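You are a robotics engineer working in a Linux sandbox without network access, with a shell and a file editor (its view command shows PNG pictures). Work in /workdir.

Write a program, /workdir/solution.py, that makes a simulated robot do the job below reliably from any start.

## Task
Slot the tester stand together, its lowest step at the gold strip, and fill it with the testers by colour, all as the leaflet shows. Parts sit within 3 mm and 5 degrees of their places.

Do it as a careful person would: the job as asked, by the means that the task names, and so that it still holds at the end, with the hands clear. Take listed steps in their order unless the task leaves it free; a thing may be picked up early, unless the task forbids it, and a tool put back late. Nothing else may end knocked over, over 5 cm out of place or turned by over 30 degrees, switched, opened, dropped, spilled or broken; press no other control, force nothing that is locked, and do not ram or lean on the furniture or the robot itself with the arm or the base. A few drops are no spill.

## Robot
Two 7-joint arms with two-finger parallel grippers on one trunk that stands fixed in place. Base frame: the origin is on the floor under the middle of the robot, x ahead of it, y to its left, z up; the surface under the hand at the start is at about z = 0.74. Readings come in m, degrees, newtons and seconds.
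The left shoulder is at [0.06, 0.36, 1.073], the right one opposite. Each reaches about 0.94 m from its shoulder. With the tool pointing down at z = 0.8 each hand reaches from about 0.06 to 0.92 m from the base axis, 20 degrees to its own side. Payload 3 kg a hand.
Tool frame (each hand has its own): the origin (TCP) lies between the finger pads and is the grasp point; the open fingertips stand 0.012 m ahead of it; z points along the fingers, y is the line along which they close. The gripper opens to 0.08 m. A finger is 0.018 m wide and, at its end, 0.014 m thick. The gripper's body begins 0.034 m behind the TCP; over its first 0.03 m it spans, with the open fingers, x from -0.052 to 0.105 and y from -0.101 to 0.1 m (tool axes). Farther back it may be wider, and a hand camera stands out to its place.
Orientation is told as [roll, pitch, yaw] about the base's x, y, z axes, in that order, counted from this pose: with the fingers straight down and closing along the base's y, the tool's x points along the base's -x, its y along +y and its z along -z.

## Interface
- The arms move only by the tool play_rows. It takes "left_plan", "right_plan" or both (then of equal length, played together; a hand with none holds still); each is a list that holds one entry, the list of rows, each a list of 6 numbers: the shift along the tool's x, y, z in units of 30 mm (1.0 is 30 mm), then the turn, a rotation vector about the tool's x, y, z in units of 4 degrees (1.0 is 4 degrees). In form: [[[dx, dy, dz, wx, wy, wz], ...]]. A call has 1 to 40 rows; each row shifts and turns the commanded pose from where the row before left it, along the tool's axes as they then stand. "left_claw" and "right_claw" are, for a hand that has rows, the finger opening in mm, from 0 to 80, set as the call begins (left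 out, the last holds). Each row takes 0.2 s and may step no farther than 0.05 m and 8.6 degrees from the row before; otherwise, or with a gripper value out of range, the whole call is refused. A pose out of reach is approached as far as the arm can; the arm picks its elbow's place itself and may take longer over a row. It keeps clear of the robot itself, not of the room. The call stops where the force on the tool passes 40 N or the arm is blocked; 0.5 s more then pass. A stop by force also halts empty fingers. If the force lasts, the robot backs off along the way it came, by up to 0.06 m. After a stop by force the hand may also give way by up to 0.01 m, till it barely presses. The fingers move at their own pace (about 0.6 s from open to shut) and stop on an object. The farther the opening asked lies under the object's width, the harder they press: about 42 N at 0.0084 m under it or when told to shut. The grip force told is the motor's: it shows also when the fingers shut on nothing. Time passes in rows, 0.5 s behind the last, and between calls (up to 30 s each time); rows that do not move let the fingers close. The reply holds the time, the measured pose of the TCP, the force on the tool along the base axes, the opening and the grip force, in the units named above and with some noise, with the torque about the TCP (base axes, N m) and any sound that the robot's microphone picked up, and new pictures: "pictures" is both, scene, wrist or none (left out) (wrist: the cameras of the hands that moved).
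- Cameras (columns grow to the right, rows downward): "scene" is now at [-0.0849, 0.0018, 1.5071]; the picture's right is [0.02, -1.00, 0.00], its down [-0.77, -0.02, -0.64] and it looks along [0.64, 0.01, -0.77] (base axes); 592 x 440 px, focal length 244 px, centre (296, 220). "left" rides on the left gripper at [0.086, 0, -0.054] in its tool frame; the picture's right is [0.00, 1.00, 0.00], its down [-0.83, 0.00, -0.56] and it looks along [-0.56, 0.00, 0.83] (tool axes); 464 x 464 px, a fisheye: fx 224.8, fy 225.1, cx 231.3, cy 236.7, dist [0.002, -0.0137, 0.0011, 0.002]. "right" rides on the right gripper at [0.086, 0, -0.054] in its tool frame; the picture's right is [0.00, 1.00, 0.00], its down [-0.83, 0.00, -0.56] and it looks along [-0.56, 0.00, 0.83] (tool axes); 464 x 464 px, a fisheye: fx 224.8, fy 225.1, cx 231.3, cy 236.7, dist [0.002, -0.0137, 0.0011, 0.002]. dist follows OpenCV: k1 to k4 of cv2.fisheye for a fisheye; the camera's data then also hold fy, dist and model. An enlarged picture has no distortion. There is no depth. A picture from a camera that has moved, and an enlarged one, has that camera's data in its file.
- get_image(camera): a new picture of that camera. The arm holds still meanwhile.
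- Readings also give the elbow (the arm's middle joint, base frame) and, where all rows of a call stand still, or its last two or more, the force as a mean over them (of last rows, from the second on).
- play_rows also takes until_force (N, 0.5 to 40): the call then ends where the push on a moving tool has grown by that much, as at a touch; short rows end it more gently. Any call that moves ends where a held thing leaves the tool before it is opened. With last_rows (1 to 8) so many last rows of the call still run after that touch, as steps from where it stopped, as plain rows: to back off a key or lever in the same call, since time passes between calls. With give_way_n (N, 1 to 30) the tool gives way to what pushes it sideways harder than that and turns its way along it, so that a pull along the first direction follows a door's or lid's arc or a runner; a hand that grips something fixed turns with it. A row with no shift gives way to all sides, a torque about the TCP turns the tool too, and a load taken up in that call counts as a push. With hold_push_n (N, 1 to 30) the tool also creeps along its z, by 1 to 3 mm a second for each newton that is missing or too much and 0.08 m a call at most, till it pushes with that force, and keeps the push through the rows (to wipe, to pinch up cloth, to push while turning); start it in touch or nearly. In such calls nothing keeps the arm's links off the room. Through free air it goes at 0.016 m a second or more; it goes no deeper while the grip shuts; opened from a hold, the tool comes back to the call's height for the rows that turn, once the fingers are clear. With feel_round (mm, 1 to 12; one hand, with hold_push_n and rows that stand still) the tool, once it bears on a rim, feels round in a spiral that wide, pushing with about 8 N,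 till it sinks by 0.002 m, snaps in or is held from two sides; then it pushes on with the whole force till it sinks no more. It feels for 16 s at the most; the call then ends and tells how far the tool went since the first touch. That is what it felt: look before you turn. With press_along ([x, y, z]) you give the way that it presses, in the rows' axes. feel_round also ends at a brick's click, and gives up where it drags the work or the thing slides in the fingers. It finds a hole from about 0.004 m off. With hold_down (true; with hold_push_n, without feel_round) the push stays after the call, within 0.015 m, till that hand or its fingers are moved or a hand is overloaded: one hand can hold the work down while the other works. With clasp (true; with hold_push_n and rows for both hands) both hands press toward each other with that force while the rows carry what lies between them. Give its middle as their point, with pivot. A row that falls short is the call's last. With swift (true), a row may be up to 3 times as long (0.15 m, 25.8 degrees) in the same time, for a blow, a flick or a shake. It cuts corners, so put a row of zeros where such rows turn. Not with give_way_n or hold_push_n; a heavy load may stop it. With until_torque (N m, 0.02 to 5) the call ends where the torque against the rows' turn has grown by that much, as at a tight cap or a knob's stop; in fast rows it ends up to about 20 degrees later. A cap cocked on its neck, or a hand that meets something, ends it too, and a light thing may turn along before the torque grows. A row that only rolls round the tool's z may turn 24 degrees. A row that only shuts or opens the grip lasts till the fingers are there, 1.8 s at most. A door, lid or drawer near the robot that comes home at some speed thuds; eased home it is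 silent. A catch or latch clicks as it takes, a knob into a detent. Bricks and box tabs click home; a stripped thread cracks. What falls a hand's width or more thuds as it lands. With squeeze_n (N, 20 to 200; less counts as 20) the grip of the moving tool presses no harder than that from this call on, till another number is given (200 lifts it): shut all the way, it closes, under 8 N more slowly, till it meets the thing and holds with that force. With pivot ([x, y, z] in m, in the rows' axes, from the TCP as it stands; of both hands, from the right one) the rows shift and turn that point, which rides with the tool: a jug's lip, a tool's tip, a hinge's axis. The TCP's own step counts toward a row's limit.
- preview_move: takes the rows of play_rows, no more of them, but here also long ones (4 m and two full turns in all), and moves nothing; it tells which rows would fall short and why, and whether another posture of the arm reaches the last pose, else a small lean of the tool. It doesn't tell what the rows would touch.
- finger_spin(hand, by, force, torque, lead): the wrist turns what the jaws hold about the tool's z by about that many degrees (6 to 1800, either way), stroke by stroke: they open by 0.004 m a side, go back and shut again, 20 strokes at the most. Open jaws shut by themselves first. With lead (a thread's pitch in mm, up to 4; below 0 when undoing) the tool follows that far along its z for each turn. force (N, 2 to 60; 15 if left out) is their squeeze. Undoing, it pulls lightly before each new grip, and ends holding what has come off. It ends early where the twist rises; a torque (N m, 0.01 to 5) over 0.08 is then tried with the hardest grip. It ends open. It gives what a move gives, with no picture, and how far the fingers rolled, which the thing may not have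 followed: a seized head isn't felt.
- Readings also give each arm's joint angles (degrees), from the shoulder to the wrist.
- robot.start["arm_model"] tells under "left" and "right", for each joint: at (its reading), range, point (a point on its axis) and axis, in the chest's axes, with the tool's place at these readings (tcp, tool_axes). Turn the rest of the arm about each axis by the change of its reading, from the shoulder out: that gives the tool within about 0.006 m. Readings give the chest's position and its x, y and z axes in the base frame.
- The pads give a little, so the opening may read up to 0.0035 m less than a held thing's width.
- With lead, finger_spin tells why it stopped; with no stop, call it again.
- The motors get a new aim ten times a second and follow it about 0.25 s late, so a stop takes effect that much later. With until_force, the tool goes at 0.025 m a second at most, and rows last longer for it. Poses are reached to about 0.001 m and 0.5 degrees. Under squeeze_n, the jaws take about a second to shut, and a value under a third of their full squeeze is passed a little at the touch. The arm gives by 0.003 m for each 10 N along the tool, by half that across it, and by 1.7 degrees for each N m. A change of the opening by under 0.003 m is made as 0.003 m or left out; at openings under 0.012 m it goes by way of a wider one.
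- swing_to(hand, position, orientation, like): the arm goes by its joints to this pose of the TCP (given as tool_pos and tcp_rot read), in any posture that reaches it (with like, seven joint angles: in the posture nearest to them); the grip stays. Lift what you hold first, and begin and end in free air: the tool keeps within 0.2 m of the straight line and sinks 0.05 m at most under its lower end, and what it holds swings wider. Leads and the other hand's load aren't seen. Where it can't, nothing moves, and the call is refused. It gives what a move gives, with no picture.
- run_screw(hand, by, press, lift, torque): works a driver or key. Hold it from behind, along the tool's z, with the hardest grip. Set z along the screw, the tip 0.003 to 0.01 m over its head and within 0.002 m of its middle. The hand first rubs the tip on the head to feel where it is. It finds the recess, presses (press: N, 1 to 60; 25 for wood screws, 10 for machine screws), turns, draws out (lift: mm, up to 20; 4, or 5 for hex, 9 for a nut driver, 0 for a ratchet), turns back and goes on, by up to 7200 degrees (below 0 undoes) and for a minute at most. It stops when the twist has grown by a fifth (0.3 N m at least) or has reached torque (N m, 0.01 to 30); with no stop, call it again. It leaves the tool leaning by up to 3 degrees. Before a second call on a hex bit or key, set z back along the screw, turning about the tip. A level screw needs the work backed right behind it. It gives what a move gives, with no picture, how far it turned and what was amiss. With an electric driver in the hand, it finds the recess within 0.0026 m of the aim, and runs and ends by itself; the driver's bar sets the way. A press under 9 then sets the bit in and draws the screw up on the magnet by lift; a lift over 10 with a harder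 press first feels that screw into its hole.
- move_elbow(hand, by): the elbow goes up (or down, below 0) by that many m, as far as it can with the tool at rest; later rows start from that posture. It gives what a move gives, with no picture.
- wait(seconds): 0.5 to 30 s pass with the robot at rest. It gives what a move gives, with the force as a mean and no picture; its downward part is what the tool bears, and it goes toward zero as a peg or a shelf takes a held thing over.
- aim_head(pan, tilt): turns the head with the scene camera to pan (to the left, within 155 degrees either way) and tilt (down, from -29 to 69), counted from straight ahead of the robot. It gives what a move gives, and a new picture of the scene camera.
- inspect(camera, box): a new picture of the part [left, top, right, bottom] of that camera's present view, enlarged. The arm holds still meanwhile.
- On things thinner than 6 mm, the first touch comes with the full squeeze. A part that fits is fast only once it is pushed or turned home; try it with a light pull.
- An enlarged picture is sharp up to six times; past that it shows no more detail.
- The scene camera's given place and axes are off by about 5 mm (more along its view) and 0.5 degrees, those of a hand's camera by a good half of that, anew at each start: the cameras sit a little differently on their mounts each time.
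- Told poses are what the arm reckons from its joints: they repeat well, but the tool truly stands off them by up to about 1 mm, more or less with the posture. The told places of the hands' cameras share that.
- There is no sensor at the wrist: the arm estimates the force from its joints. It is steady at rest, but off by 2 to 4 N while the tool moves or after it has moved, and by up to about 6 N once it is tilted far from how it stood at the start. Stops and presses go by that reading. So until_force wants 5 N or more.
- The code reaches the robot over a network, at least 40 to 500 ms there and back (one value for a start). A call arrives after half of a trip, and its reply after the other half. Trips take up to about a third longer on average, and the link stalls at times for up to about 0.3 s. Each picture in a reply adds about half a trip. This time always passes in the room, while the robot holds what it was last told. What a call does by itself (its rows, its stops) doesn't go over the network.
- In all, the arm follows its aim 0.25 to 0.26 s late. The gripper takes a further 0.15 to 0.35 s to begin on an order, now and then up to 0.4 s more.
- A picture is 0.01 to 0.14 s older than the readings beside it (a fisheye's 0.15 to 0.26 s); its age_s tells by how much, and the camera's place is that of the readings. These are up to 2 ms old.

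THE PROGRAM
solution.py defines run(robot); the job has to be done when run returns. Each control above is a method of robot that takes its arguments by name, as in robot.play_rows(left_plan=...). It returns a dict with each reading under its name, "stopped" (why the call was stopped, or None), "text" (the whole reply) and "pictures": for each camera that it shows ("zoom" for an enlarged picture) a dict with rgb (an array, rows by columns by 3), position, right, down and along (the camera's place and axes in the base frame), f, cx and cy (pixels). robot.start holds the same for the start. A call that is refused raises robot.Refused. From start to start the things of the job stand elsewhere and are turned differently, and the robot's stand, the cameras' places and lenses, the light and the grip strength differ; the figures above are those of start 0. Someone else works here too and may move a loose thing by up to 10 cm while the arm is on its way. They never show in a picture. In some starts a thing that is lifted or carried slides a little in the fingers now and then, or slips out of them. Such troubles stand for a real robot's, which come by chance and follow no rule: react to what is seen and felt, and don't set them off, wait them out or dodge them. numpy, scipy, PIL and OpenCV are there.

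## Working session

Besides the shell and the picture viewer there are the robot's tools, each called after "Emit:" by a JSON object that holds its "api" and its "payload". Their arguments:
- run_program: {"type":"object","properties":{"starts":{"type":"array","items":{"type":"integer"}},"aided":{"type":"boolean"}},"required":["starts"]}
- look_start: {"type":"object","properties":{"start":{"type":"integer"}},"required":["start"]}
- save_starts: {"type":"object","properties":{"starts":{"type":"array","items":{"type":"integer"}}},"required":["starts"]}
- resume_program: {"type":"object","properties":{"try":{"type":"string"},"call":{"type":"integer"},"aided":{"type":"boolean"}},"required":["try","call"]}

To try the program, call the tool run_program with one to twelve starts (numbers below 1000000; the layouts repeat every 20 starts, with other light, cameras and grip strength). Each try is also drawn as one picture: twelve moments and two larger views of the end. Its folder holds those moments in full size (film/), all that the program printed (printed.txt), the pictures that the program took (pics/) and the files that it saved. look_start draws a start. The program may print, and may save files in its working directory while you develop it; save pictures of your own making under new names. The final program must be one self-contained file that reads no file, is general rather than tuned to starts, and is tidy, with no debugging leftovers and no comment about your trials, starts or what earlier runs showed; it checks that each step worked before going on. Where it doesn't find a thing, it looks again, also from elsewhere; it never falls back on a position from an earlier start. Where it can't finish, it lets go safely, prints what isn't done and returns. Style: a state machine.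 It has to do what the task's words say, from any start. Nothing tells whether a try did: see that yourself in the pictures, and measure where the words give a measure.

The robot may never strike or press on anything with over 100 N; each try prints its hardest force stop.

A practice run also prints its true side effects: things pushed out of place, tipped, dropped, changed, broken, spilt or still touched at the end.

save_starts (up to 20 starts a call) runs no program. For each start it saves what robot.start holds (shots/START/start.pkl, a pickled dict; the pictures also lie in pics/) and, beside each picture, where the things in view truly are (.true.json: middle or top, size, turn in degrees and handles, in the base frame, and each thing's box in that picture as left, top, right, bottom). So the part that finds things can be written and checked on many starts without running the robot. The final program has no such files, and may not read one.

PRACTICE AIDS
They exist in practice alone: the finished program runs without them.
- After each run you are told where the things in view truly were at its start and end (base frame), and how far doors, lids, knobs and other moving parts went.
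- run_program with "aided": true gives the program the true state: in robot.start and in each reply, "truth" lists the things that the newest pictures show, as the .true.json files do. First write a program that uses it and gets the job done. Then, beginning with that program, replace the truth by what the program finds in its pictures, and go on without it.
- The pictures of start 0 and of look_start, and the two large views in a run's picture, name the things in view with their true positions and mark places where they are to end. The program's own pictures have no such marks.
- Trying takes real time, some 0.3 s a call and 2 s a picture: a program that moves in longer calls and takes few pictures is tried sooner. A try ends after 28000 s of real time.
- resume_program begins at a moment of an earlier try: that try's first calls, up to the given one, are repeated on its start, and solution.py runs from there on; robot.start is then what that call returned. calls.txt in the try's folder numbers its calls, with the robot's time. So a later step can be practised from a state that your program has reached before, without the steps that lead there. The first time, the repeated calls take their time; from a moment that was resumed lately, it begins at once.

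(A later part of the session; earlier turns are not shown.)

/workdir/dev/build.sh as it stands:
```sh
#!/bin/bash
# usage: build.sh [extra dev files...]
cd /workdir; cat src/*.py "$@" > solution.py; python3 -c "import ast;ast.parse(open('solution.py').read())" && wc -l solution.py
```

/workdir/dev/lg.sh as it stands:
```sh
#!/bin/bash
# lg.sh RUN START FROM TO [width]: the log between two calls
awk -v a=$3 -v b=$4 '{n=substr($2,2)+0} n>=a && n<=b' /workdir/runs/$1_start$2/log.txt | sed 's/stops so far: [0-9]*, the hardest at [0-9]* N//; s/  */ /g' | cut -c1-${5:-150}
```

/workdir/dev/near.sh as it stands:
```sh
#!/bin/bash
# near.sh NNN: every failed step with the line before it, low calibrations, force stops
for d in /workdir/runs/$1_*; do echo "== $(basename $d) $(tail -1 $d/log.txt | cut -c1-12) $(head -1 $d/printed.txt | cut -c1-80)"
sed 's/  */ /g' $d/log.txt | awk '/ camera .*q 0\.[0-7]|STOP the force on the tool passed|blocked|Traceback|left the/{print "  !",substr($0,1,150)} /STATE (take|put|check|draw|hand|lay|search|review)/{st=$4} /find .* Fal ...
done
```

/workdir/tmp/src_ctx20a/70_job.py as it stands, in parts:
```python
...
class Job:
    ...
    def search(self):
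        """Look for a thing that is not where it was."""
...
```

```bash
cd /workdir; dev/near.sh 065; grep DROPPED runs/065*/log.txt; echo; dev/lg.sh 063 411 116 152 160 | grep -v "LOOK\|SPRAY\|DROPPER\|POT "
```

```text
== 065_start402 386.0 #216 S Not done: pink spray, purple spray, teal spray, black spray, brown dropper, red 
   #142 put pot shelf <- 265.4 #140 SLIDE pot shelf l False end-home [-0.1 0.7 10.5] miss 11.0 fails 0
182.4 #98    DROPPED cross brace True [ 595.2 -282.8  745.    -0.4    0.     2.1]

231.1 #116 play_ l 4 [630.7 342.6 793.4] [ -0.1 -0.1 -91.6] F [-1.7 -0.4 2. ] gap 34.7 
233.3 #117 play_ l 1 {'until_force': 10} [630.6 342.2 757.1] [ -0.1 -0.1 -91.6] F [-0.5 1.6 1.6] gap 34.7 
234.6 #118 play_ l 1 {'left_claw': 0.0} [630.5 342.2 756.8] [ -0.1 -0.1 -91.6] F [-0.3 1.4 1.4] gap 25.5 
236.0 #119 play_ l 3 [630.8 342.5 781.4] [ 0. -0.1 -91.6] F [-1. -0.2 -0.3] gap 25.5 
236.0 #119 STATE put pot shelf left turn 180 grip [0] seating True
237.8 #120 play_ l 4 [630.2 342.9 924.2] [ -0.1 0. -91.6] F [-1.4 0.4 -0.4] gap 25.5 
241.6 #121 swing l 0 [503.9 106.1 925.5] [ 0.1 -0.1 -1.9] F [-1.2 0.8 0.3] gap 25.5 
242.8 #122 play_ l 2 [503.9 106.1 925.2] [ 0.1 -0.1 -1.4] F [-1.5 1.4 0. ] gap 25.5 
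242.8 #122 fit group18 pr 5.0 d [-0.3 0.4 -0. -0. -0. 0.1] q 0.84 645 0.5
242.8 #122 fit POT_SHELF pr 1.2 d [-1. -0.1 -0.2 -0. 1. -0.2] q 0.86 304 0.9
242.8 #122 fit group18 pr 1.2 d [ 0. 0. -0.3 -0. -0. -0. ] q 0.83 651 0.6
244.8 #123 play_ l 4 [503.5 106.5 848.6] [ 0.2 -1.1 -1.3] F [-0.7 1.4 0.6] gap 25.5 
246.3 #124 play_ l 1 {'until_force': 9} [503.1 106.4 828.4] [ 0.2 -1. -1.4] F [0.5 1.5 0.6] gap 25.5 
247.5 #125 play_ l 2 [503.1 106.5 828.6] [ 0.2 -1. -1.4] F [0.4 1.5 0.7] gap 25.5 
247.5 #125 fit group18 pr 5.0 d [-0.4 0.5 0. -0. -0. -0. ] q 0.76 469 0.5
247.5 #125 fit POT_SHELF pr 1.2 d [-0.7 -0.1 -0.2 0. 0.7 -0.2] q 0.86 304 0.9
247.5 #125 fit group18 pr 1.2 d [ 0.1 -0.1 0.4 -0. -0. 0. ] q 0.77 469 0.5
249.2 #126 play_ l 2 [504. 107.6 821.2] [ 0.2 -1. -1.3] F [-1.7 0.5 0.6] gap 25.5 
250.8 #127 play_ l 1 {'until_force': 14} [503.6 106.7 813. ] [-0.1 -0.9 -1.5] F [-0.8 1.6 0.3] gap 25.5 STOP the force on the tool changed by as much as was ask
251.9 #128 play_ l 2 [503.7 106.5 813.5] [ 0. -0.9 -1.6] F [-0.9 1.4 0.4] gap 25.5 
251.9 #128 fit POT_SHELF pr 1.2 d [-1. -0.2 -0.5 0.1 1.5 -0.2] q 0.87 304 0.9
251.9 #128 SLID pot shelf [-1. 0. -0.5 0. 1.5 -0. ]
251.9 #128 SLIDE pot shelf l False end-home [-0. -0.5 10.6] miss 11.4 fails 0
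253.1 #129 play_ l 1 {'until_force': 9} [503.7 107.6 814.3] [ 0. -1.5 -1.6] F [-0.3 0.6 1. ] gap 25.5 
254.6 #130 play_ l 4 [503.5 107.8 846.4] [ 0. -1.4 -1.5] F [-1.3 1.7 -0.7] gap 25.5 
254.6 #130 STATE failed pot shelf
254.6 #130 STATE choose
254.6 #130 STATE put pot shelf left turn 0 grip [0] seating True
255.7 #131 play_ l 1 [503.7 107.4 875.6] [ 0. -1.5 -1.5] F [-0.1 1.4 -0.6] gap 25.5 
256.7 #132 swing l 0 [503.6 107.4 875.2] [ 0. -1.4 -1.5] F [-0.3 1.2 -0.7] gap 25.5 
257.9 #133 play_ l 2 [503.6 107.4 875.3] [ 0. -1.4 -1.5] F [-0.2 1.4 -0.7] gap 25.5 
257.9 #133 fit group18 pr 5.0 d [ 0.5 -0.3 0. -0. -0. -0. ] q 0.81 542 0.5
257.9 #133 fit POT_SHELF pr 1.2 d [ 0.1 -0.3 -0.1 -0. 0.3 -0.1] q 0.88 304 0.9
257.9 #133 fit group18 pr 1.2 d [ 0. -0.1 0.5 -0. -0. 0. ] q 0.82 542 0.5
259.7 #134 play_ l 2 [503.5 106.8 848.6] [ 0.1 -2. -1.6] F [-1.1 1.8 0.4] gap 25.5 
261.2 #135 play_ l 1 {'until_force': 9} [503.6 107.2 829. ] [ 0.1 -2. -1.5] F [-1.6 1.6 -0.2] gap 25.5 
262.4 #136 play_ l 2 [503.7 107.2 828.7] [ 0.1 -1.9 -1.5] F [-1.5 1.6 0. ] gap 25.5 
262.4 #136 fit group18 pr 5.0 d [-0.3 0.3 0. -0. -0. 0. ] q 0.72 483 0.5
262.4 #136 fit POT_SHELF pr 1.2 d [ 0. -0.4 -0. 0. 0.2 -0.1] q 0.88 304 0.9
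262.4 #136 fit group18 pr 1.2 d [ 0.1 -0.1 0.3 -0. -0. 0. ] q 0.74 479 0.5
264.0 #137 play_ l 2 [503.7 107.2 820.2] [ 0.1 -1.9 -1.5] F [-0.8 0.4 0. ] gap 25.5 
265.5 #138 play_ l 1 {'until_force': 14} [503.8 106.6 813.1] [ 0.1 -1.9 -1.5] F [-1.3 2.1 0.5] gap 25.5 STOP the force on the tool changed by as much as was ask
266.7 #139 play_ l 2 [503.8 106.7 813.2] [ 0.1 -1.9 -1.6] F [-1.3 2. 0.3] gap 25.5 
266.7 #139 fit POT_SHELF pr 1.2 d [-0. -0.3 -0.1 0.1 0.7 -0.2] q 0.91 303 0.9
266.7 #139 SLIDE pot shelf l False end-home [ 0.2 -0.4 10.7] miss 11.1 fails 1
267.9 #140 play_ l 1 {'until_force': 9} [504. 107.7 813.9] [ 0.1 -1.9 -1.5] F [-1.2 1.5 0.1] gap 25.5 
269.4 #141 play_ l 4 [503.4 107.1 845.4] [ 0.1 -1.9 -1.6] F [-1. 1.1 -0.3] gap 25.5 
269.4 #141 STATE failed pot shelf
269.4 #141 STATE choose
269.4 #141 STATE put pot shelf left turn 0 grip [0] seating True
270.5 #142 play_ l 1 [503.4 107.2 874.9] [ 0.1 -2.1 -1.6] F [-1.1 1.9 -0.7] gap 25.5 
271.5 #143 swing l 0 [503.4 107.1 874.7] [ 0.1 -2.2 -1.6] F [-1.5 1.6 -0.4] gap 25.5 
272.6 #144 play_ l 2 [503.4 107.1 874.8] [ 0.1 -2.2 -1.6] F [-1.4 1.5 -0.5] gap 25.5 
272.6 #144 fit group18 pr 5.0 d [ 0.2 -0.2 0. -0. -0. 0. ] q 0.82 542 0.5
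272.6 #144 fit POT_SHELF pr 1.2 d [-0.1 -0.1 -0.1 0.2 0.9 -0.2] q 0.90 303 0.9
272.6 #144 fit group18 pr 1.2 d [-0. -0.1 0.4 -0. -0. 0. ] q 0.83 542 0.5
274.3 #145 play_ l 2 [503.5 106.6 848. ] [ 0.2 -2.5 -1.5] F [-0.2 2.8 -0.6] gap 25.5 
275.8 #146 play_ l 1 {'until_force': 9} [503.3 107.1 828.9] [ 0.2 -2.4 -1.6] F [-1.4 0.8 0.3] gap 25.5 
277.0 #147 play_ l 2 [503.3 107.2 828.6] [ 0.2 -2.4 -1.6] F [-0.9 0.5 0.2] gap 25.5 
277.0 #147 fit group18 pr 5.0 d [-0.2 0.1 0. -0. -0. -0. ] q 0.73 482 0.5
277.0 #147 fit POT_SHELF pr 1.2 d [ 0.1 -0.4 -0.2 0.1 0.7 -0.2] q 0.89 303 0.9
277.0 #147 fit group18 pr 1.2 d [ 0.2 -0.2 0.5 -0. -0. 0. ] q 0.75 480 0.5
278.6 #148 play_ l 2 [504.2 107.2 820.7] [ 0.2 -2.5 -1.6] F [-0.8 0.9 -0.1] gap 25.5 
280.2 #149 play_ l 1 {'until_force': 14} [503.8 106.8 803. ] [ 0. -2.1 -1.6] F [-4.4 2.8 7.4] gap 25.5 
281.4 #150 play_ l 2 [503.9 106.8 802.9] [ 0. -2.1 -1.6] F [-5.1 3.5 8. ] gap 25.5 
281.4 #150 fit POT_SHELF pr 1.2 d [-0.2 -0. 0. 0.2 1. -0.2] q 0.82 303 0.9
281.4 #150 fit POT_SHELF pr 5 d [-0.3 0. -6. 0.2 1.1 -0.2] q 0.81 303 0.9
281.4 #150 fit POT_SHELF pr 5 d [ 6.3 -1.1 0.5 0.6 0.3 0. ] q 0.23 278 0.8
281.4 #150 fit POT_SHELF pr 10 d [-0.3 0. -6. 0.2 1.2 -0.2] q 0.81 303 0.9
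281.4 #150 SLIDE pot shelf l True end-home [ 0.4 -0.2 0.3] miss 1.0 fails 2
284.3 #151 play_ l 1 {'left_claw': 34.5} [503.8 106.8 802.9] [ 0. -2.1 -1.6] F [0.4 0.8 1.1] gap 34.7 
284.3 #151 STATE check
286.1 #152 play_ l 5 [504.1 106.8 854.9] [ 0. -2.1 -1.6] F [-1.3 1.4 0.5] gap 34.7 
286.1 #152 fit group19 pr 5.0 d [ 0.4 0.1 0. -0. -0. 0.1] q 0.77 970 0.8
286.1 #152 fit POT_SHELF pr 1.5 d [ 0. -0.3 0.6 -1.1 -0.2 -0.2] q 0.90 356 1.0
286.1 #152 SEATED pot shelf q 0.90 h 1.7
286.1 #152 STATE choose
286.1 #152 STATE take middle shelf left turn 180 grip [0] seating True
```

```bash
cd /workdir; cat > tmp/catchstat.py <<'EOF'
import glob,re,os,collections
C=collections.defaultdict(collections.Counter); F=collections.Counter(); n=0
for d in sorted(glob.glob('runs/0[4-9]*_start*')):
    f=d+'/log.txt'; s=int(d.split('start')[1])
    if not os.path.exists(f) or s<300: continue
    L=[l for l in open(f).read().split('\n') if '  fit ' not in l]
    if len(L)<400 or not L[0].strip().startswith('0.0'): continue
    n+=1; c=collections.Counter(); fl=collections.Counter()
    for l in L:
        m=re.search(r'SLIDE (.*?) ([lr]) (True|False)',l)
        if m:
            k=m.group(1)
            if m.group(3)=='False': c[k]+=1
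            else:
                C[k if not re.search('spray|dropper| pot',k) else k.split()[-1]][c[k]]+=1
                if c[k]>=2: print(d[5:],k,m.group(2),c[k])
        m=re.search(r'STATE failed (.*)',l)
        if m: fl[m.group(1)]+=1
    F[max(fl.values(),default=0)]+=1
print(n)
for k,v in C.items(): print(k,sorted(v.items()))
print(sorted(F.items()))
EOF
python3 tmp/catchstat.py
```

```text
042_start314 pot shelf r 2
047_start329 header sign r 2
050_start346 left cheek r 4
056_start368 pot shelf r 3
056_start374 cross brace r 5
063_start411 pot shelf l 2
92
left cheek [(0, 91), (4, 1)]
right cheek [(0, 92)]
cross brace [(0, 88), (1, 3), (5, 1)]
pot shelf [(0, 83), (1, 5), (2, 2), (3, 1)]
middle shelf [(0, 90), (1, 1)]
top shelf [(0, 88), (1, 3)]
header sign [(0, 89), (1, 1), (2, 1)]
spray [(0, 356), (1, 1)]
dropper [(0, 357), (1, 2)]
pot [(0, 268), (1, 1)]
[(0, 45), (1, 14), (2, 16), (3, 5), (4, 1), (5, 2), (6, 2), (12, 7)]
```

```bash
cd /workdir; for s in 389 390 395; do echo "== $s"; cat runs/058_start$s/printed.txt | tail -3; ls runs/058_start$s | tr '\n' ' '; echo; done; sed -n '28,75p' runs/058_start390/calls.txt | tr '\n' ';'; grep -h "STOP the force on the tool passed" runs/0[4-6]*/log.txt | sed 's/  */ /g' | cut -c1-150 | tail -30
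```

```text
== 389
The stand is built and filled.
calls.txt film film.png pics printed.txt solution.py 
== 390
The stand is built and filled.
calls.txt film film.png pics printed.txt solution.py 
== 395
The stand is built and filled.
calls.txt film film.png pics printed.txt solution.py 
28 88.2 s play_rows;29 89.7 s play_rows;30 91.5 s play_rows;31 93.4 s wait;32 94.7 s play_rows;33 96.2 s swing_to;34 97.8 s play_rows;35 100.1 s play_rows;36 101.9 s play_rows;37 103.5 s play_rows;38 105.0 s play_rows;39 106.5 s play_rows;40 108.0 s play_rows;41 109.5 s play_rows;42 111.0 s play_rows;43 112.6 s play_rows;44 114.1 s play_rows;45 115.6 s play_rows;46 117.1 s play_rows;47 118.7 s play_rows;48 120.1 s play_rows;49 122.1 s play_rows;50 124.0 s wait;51 125.4 s play_rows;52 127.0 s swing_to;53 128.6 s play_rows;54 133.5 s swing_to;55 135.0 s play_rows;56 137.5 s play_rows;57 139.1 s play_rows;58 140.6 s play_rows;59 142.1 s play_rows;60 143.6 s play_rows;61 145.1 s play_rows;62 147.0 s play_rows;63 148.9 s play_rows;64 156.4 s swing_to;65 160.8 s swing_to;66 162.8 s play_rows;67 164.6 s play_rows;68 167.0 s play_rows;69 168.5 s play_rows;70 170.1 s play_rows;71 172.0 s play_rows;72 177.4 s swing_to;73 178.7 s play_rows;74 180.3 s play_rows;75 180.9 s inspect; 78.0 #36 play_ l 3 [611.2 96.3 776.8] [-0.2 35.3 91.8] F [-0.9 0. -0.2] gap 79.8 STOP the force on the tool passed its limit at 40 N (the readings ar
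348.7 #200 play_ l 1 {'left_claw': 0.0} [343.6 451.8 810.8] [ -0.1 -27.9 -120. ] F [ 1.5 -0.9 4.6] gap 18.2 STOP the force on the tool passed its limi
244.1 #102 play_ r 3 [629.3 8.3 779.7] [ -0.6 35.5 179.4] F [0.7 1.6 0.6] gap 80.1 STOP the force on the tool passed its limit at 40 N (the readings a
268.8 #116 play_ r 3 [606.6 8.8 779. ] [ -0.3 35.9 178.5] F [2.2 1.8 2.3] gap 80.1 STOP the force on the tool passed its limit at 40 N (the readings a
 83.8 #36 play_ l 3 [656.7 28.7 776.5] [ 0. 35.3 99. ] F [ 1.9 -2.4 0.5] gap 79.8 STOP the force on the tool passed its limit at 40 N (the readings ar
206.3 #90 play_ r 3 [616.3 7.8 778.8] [ -0.4 35.8 179.3] F [ 0.1 0.8 -0.1] gap 80.0 STOP the force on the tool passed its limit at 40 N (the readings 
330.3 #170 play_ l 1 {'until_force': 10} [727.5 361.7 764.8] [ 0. 0. -86.8] F [-0.4 -1.4 2. ] gap 33.8 STOP the force on the tool passed its limit at 
```

```bash
cd /workdir; for s in 410 409 407; do echo == $s; sed 's/  */ /g' runs/063_start$s/log.txt | awk '/STATE draw_plinth/{p=1} p&&/STATE choose/{p=0} p' | grep -v "fit \|LOOK" | cut -c1-130; done; grep -l "passed its limit" runs/0[4-6]*/log.txt
```

```text
== 410
 46.8 #21 STATE draw_plinth
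 60.3 #22 swing r 0 [ 610.8 -432. 1056.5] [ 3.1 -7.2 106.8] F [0.6 0.2 2. ] gap 80.0 
 62.5 #23 swing r 0 [ 359.7 -599.7 1130.3] [ 0. -27.7 71.8] F [ 1.7 0.5 -0.1] gap 80.0 
 68.1 #24 swing l 0 [659.4 95.2 886.4] [ 0. 34.8 91. ] F [ 3.8 -1.8 -2. ] gap 80.0 
 69.3 #25 play_ l 3 {'left_claw': 80.0} [659.4 95.4 886.4] [ 0. 34.8 90.9] F [ 3.8 -1.8 -1.9] gap 80.0 
 71.3 #26 play_ l 5 [659. 97.3 788.7] [ 0. 34.8 90.9] F [ 2.3 -2.9 -0.9] gap 80.0 
 73.0 #27 play_ l 1 {'until_force': 8} [659. 95.7 776.5] [ 0.1 34.9 91. ] F [ 4.2 -3.7 0.2] gap 79.8 STOP the force on the tool ch
 74.4 #28 play_ l 3 [659.1 95.6 776.2] [ 0.1 35. 91. ] F [ 2.1 -5.2 8.2] gap 80.0 
 75.7 #29 play_ l 3 [659.1 95.6 776.2] [ 0.1 35. 91. ] F [-0.1 -3. 12.9] gap 80.0 
 77.1 #30 play_ l 3 [655.1 96.2 776.4] [ 0. 35.3 91.2] F [10.8 -8.5 11.7] gap 78.9 
 78.4 #31 play_ l 3 [647.6 97.8 776.2] [ 0.1 35.3 91.4] F [12.7 -3.2 13.1] gap 78.1 
 79.7 #32 play_ l 3 [641.5 97.8 776.4] [ 0. 35.3 91.4] F [16.4 -3.8 13.6] gap 77.4 
 81.0 #33 play_ l 3 [634.7 97.9 776.2] [ 0. 35.2 91.5] F [19.5 -4. 16.5] gap 77.1 
 82.4 #34 play_ l 3 [625.6 97.4 776.4] [-0.1 35.3 91.4] F [16.3 -2. 15.5] gap 77.4 
 83.7 #35 play_ l 3 [617.7 96.9 776.2] [ 0. 35.2 91.4] F [17.1 -3.4 15.7] gap 77.3 
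 85.0 #36 play_ l 3 [610.7 97. 776.1] [ 0. 35.2 91.5] F [19.4 -3.9 18.4] gap 77.1 
 86.3 #37 play_ l 3 [602.5 96.3 776.3] [ 0. 35.2 91.5] F [20.1 -3. 15.8] gap 77.4 
 87.6 #38 play_ l 3 [594. 95.7 776.4] [-0.1 35.2 91.4] F [17.9 -5.4 15.6] gap 77.4 
 89.0 #39 play_ l 3 [585.1 94.9 776.2] [ 0. 35.3 91.4] F [18. -4.6 16.3] gap 77.6 
 90.3 #40 play_ l 3 [576.4 93.5 776.6] [ 0. 35.3 91.4] F [ 5.9 -1.3 19.7] gap 78.7 
 92.1 #41 play_ l 6 [574.8 96.3 797.6] [ 0. 35.3 91.4] F [ 3.9 -1. -0.5] gap 80.0 
 93.8 #42 play_ l 5 [574.7 95.8 897.6] [ 0. 35.3 91.4] F [ 1.9 -0.5 0.7] gap 80.0 
== 409
133.8 #61 STATE draw_plinth
135.7 #62 swing l 0 [ 359.8 600.1 1129.9] [ 0.3 -28. -72.1] F [-0.3 1.5 -0.2] gap 27.0 
138.7 #63 swing r 0 [ 671.2 -456. 1034.4] [ 0.3 6.6 114.9] F [ 2. -0.9 -0.3] gap 27.0 
140.9 #64 swing r 0 [699. 108.7 886.1] [ 0.2 35.1 -179.8] F [ 2.3 -0.4 1.5] gap 27.0 
143.9 #65 play_ r 3 {'right_claw': 80.0} [699. 108.3 886.1] [ 0.2 35.1 -179.6] F [2.1 0.3 1.2] gap 80.0 
145.8 #66 play_ r 5 [698. 108.3 788.8] [ 0.2 35.1 -179.6] F [ 1.2 -0.9 -0.2] gap 80.0 
147.3 #67 play_ r 1 {'until_force': 8} [698.6 107.9 777.2] [ 0.2 35.1 -179.6] F [ 2.6 -1.1 1. ] gap 80.0 STOP the force on the too
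148.5 #68 play_ r 3 [698.7 108.3 776.8] [ 0. 35.3 -179.6] F [ 3.4 -1.7 7.2] gap 79.9 
149.7 #69 play_ r 3 [698.7 108.3 776.8] [ 0. 35.4 -179.6] F [ 1.6 -3.2 11. ] gap 79.9 
150.9 #70 play_ r 3 [698.7 108.3 776.8] [ 0. 35.3 -179.6] F [ 0.7 -4.3 14.1] gap 79.9 
152.2 #71 play_ r 3 [698.2 108.4 776.8] [ 0. 35.6 -179.7] F [14.3 -5.6 13.7] gap 79.9 
153.4 #72 play_ r 3 [692.1 111.6 777.5] [ 0. 35.8 -179.9] F [16.1 -7.1 16.7] gap 80.0 
154.6 #73 play_ r 3 [685.3 114.9 778.5] [ -0.1 35.7 180. ] F [16.4 -5.7 16.8] gap 79.3 
155.8 #74 play_ r 3 [677.9 118.1 779.4] [ -0.1 35.8 179.8] F [16. -8.3 17.6] gap 78.8 
157.1 #75 play_ r 3 [672.1 121. 779.3] [ -0.3 35.9 179.6] F [16.6 -8.4 17. ] gap 78.9 
158.3 #76 play_ r 3 [661.6 128. 778.7] [ -1.1 35.6 179.3] F [11.4 -4.6 15.5] gap 79.0 
159.5 #77 play_ r 3 [656.8 129.4 778.9] [ -0.5 35.7 179.2] F [17.5 -6.3 15.5] gap 78.9 
160.7 #78 play_ r 3 [646. 136. 778.5] [ -1.2 35.5 179.2] F [10.7 -5. 15.8] gap 79.1 
162.0 #79 play_ r 3 [642.8 136.8 778.9] [ -0.8 35.7 179.2] F [18.5 -5.3 16.1] gap 79.0 
163.2 #80 play_ r 3 [632.3 142.7 778.3] [ -1.2 35.6 179. ] F [11.1 -4. 15.5] gap 79.1 
164.4 #81 play_ r 3 [628.7 143.3 778.9] [ -0.9 35.7 179. ] F [17.7 -6.2 17.4] gap 78.9 
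165.6 #82 play_ r 3 [620.1 147.6 778.7] [ -1.2 35.7 178.8] F [15.4 -5.3 15.4] gap 79.1 
167.5 #83 play_ r 6 [619.6 147.4 798.4] [ -1.1 35.6 178.9] F [ 2.6 -0.6 0.2] gap 80.0 
169.1 #84 play_ r 5 [619.8 148.1 899.2] [ -1.1 35.6 178.9] F [ 1.8 -0.8 -0.6] gap 80.0 
== 407
 82.8 #34 STATE draw_plinth
 85.4 #35 swing r 0 [ 359.6 -600.7 1130.6] [ -0.2 -28. 72.1] F [0.2 1.6 0.7] gap 26.0 
 88.5 #36 swing l 0 [746.8 172.5 886.3] [ -0.2 35.2 -104.7] F [-0.9 0.9 1.3] gap 80.0 
 89.8 #37 play_ l 3 {'left_claw': 80.0} [746.7 172.7 886.2] [ -0.2 35.1 -104.7] F [-1.3 1.2 1.1] gap 80.0 
 91.6 #38 play_ l 5 [748.5 171.9 787.6] [ -0.3 35.2 -104.7] F [-0.5 0.5 0.7] gap 80.0 
 93.2 #39 play_ l 1 {'until_force': 8} [749.2 171.6 776.6] [ 0. 35.1 -104.7] F [ 0.3 -0.8 0.3] gap 80.0 STOP the force on the tool
 94.5 #40 play_ l 3 [748.8 171.7 776.5] [ 0. 35.2 -104.7] F [-3.6 0.7 9.3] gap 80.0 
 95.8 #41 play_ l 3 [748.8 171.7 776.5] [ 0. 35.3 -104.7] F [-5.7 1.7 13.4] gap 80.0 
 97.0 #42 play_ l 3 [745.8 172.4 776.6] [ 0. 35.4 -104.7] F [ 9.2 6.7 12.1] gap 79.5 
 98.3 #43 play_ l 3 [738.2 166.9 776.6] [ 0. 35.3 -104.6] F [ 9.7 2.2 14.8] gap 79.3 
 99.6 #44 play_ l 3 [730.4 164.2 776.7] [ 0. 35.3 -104.5] F [ 8.6 1.3 14.6] gap 79.3 
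100.9 #45 play_ l 3 [723.2 162. 776.6] [ 0. 35.3 -104.4] F [10.9 0.1 16. ] gap 79.0 
102.2 #46 play_ l 3 [716.3 160.3 776.8] [ 0. 35.3 -104.4] F [14.1 2.1 16.3] gap 78.8 
103.5 #47 play_ l 3 [706.8 157. 776.7] [ 0. 35.2 -104.4] F [ 8.9 1.7 16.4] gap 79.3 
104.8 #48 play_ l 3 [699.3 154.8 776.6] [ 0. 35.3 -104.4] F [10.6 0.6 16.8] gap 79.0 
106.0 #49 play_ l 3 [691.5 153.1 776.6] [ 0. 35.2 -104.4] F [11.8 0.6 14.8] gap 79.0 
107.3 #50 play_ l 3 [685.8 152.3 776.5] [ 0. 35.2 -104.2] F [ 3.6 2.5 21.8] gap 79.0 
109.2 #51 play_ l 6 [685. 152.1 796.9] [ 0. 35.2 -104.2] F [-1.4 -0.1 -0.2] gap 80.0 
110.9 #52 play_ l 5 [684.9 152.8 896.8] [ 0. 35.2 -104.2] F [-0.5 0.7 0. ] gap 80.0 
runs/042_start310/log.txt
runs/042_start311/log.txt
runs/042_start316/log.txt
runs/055_start353/log.txt
runs/055_start356/log.txt
runs/057_start387/log.txt
```

```bash
cd /workdir; dev/build.sh dev/log.py
```

```text
2371 solution.py
```

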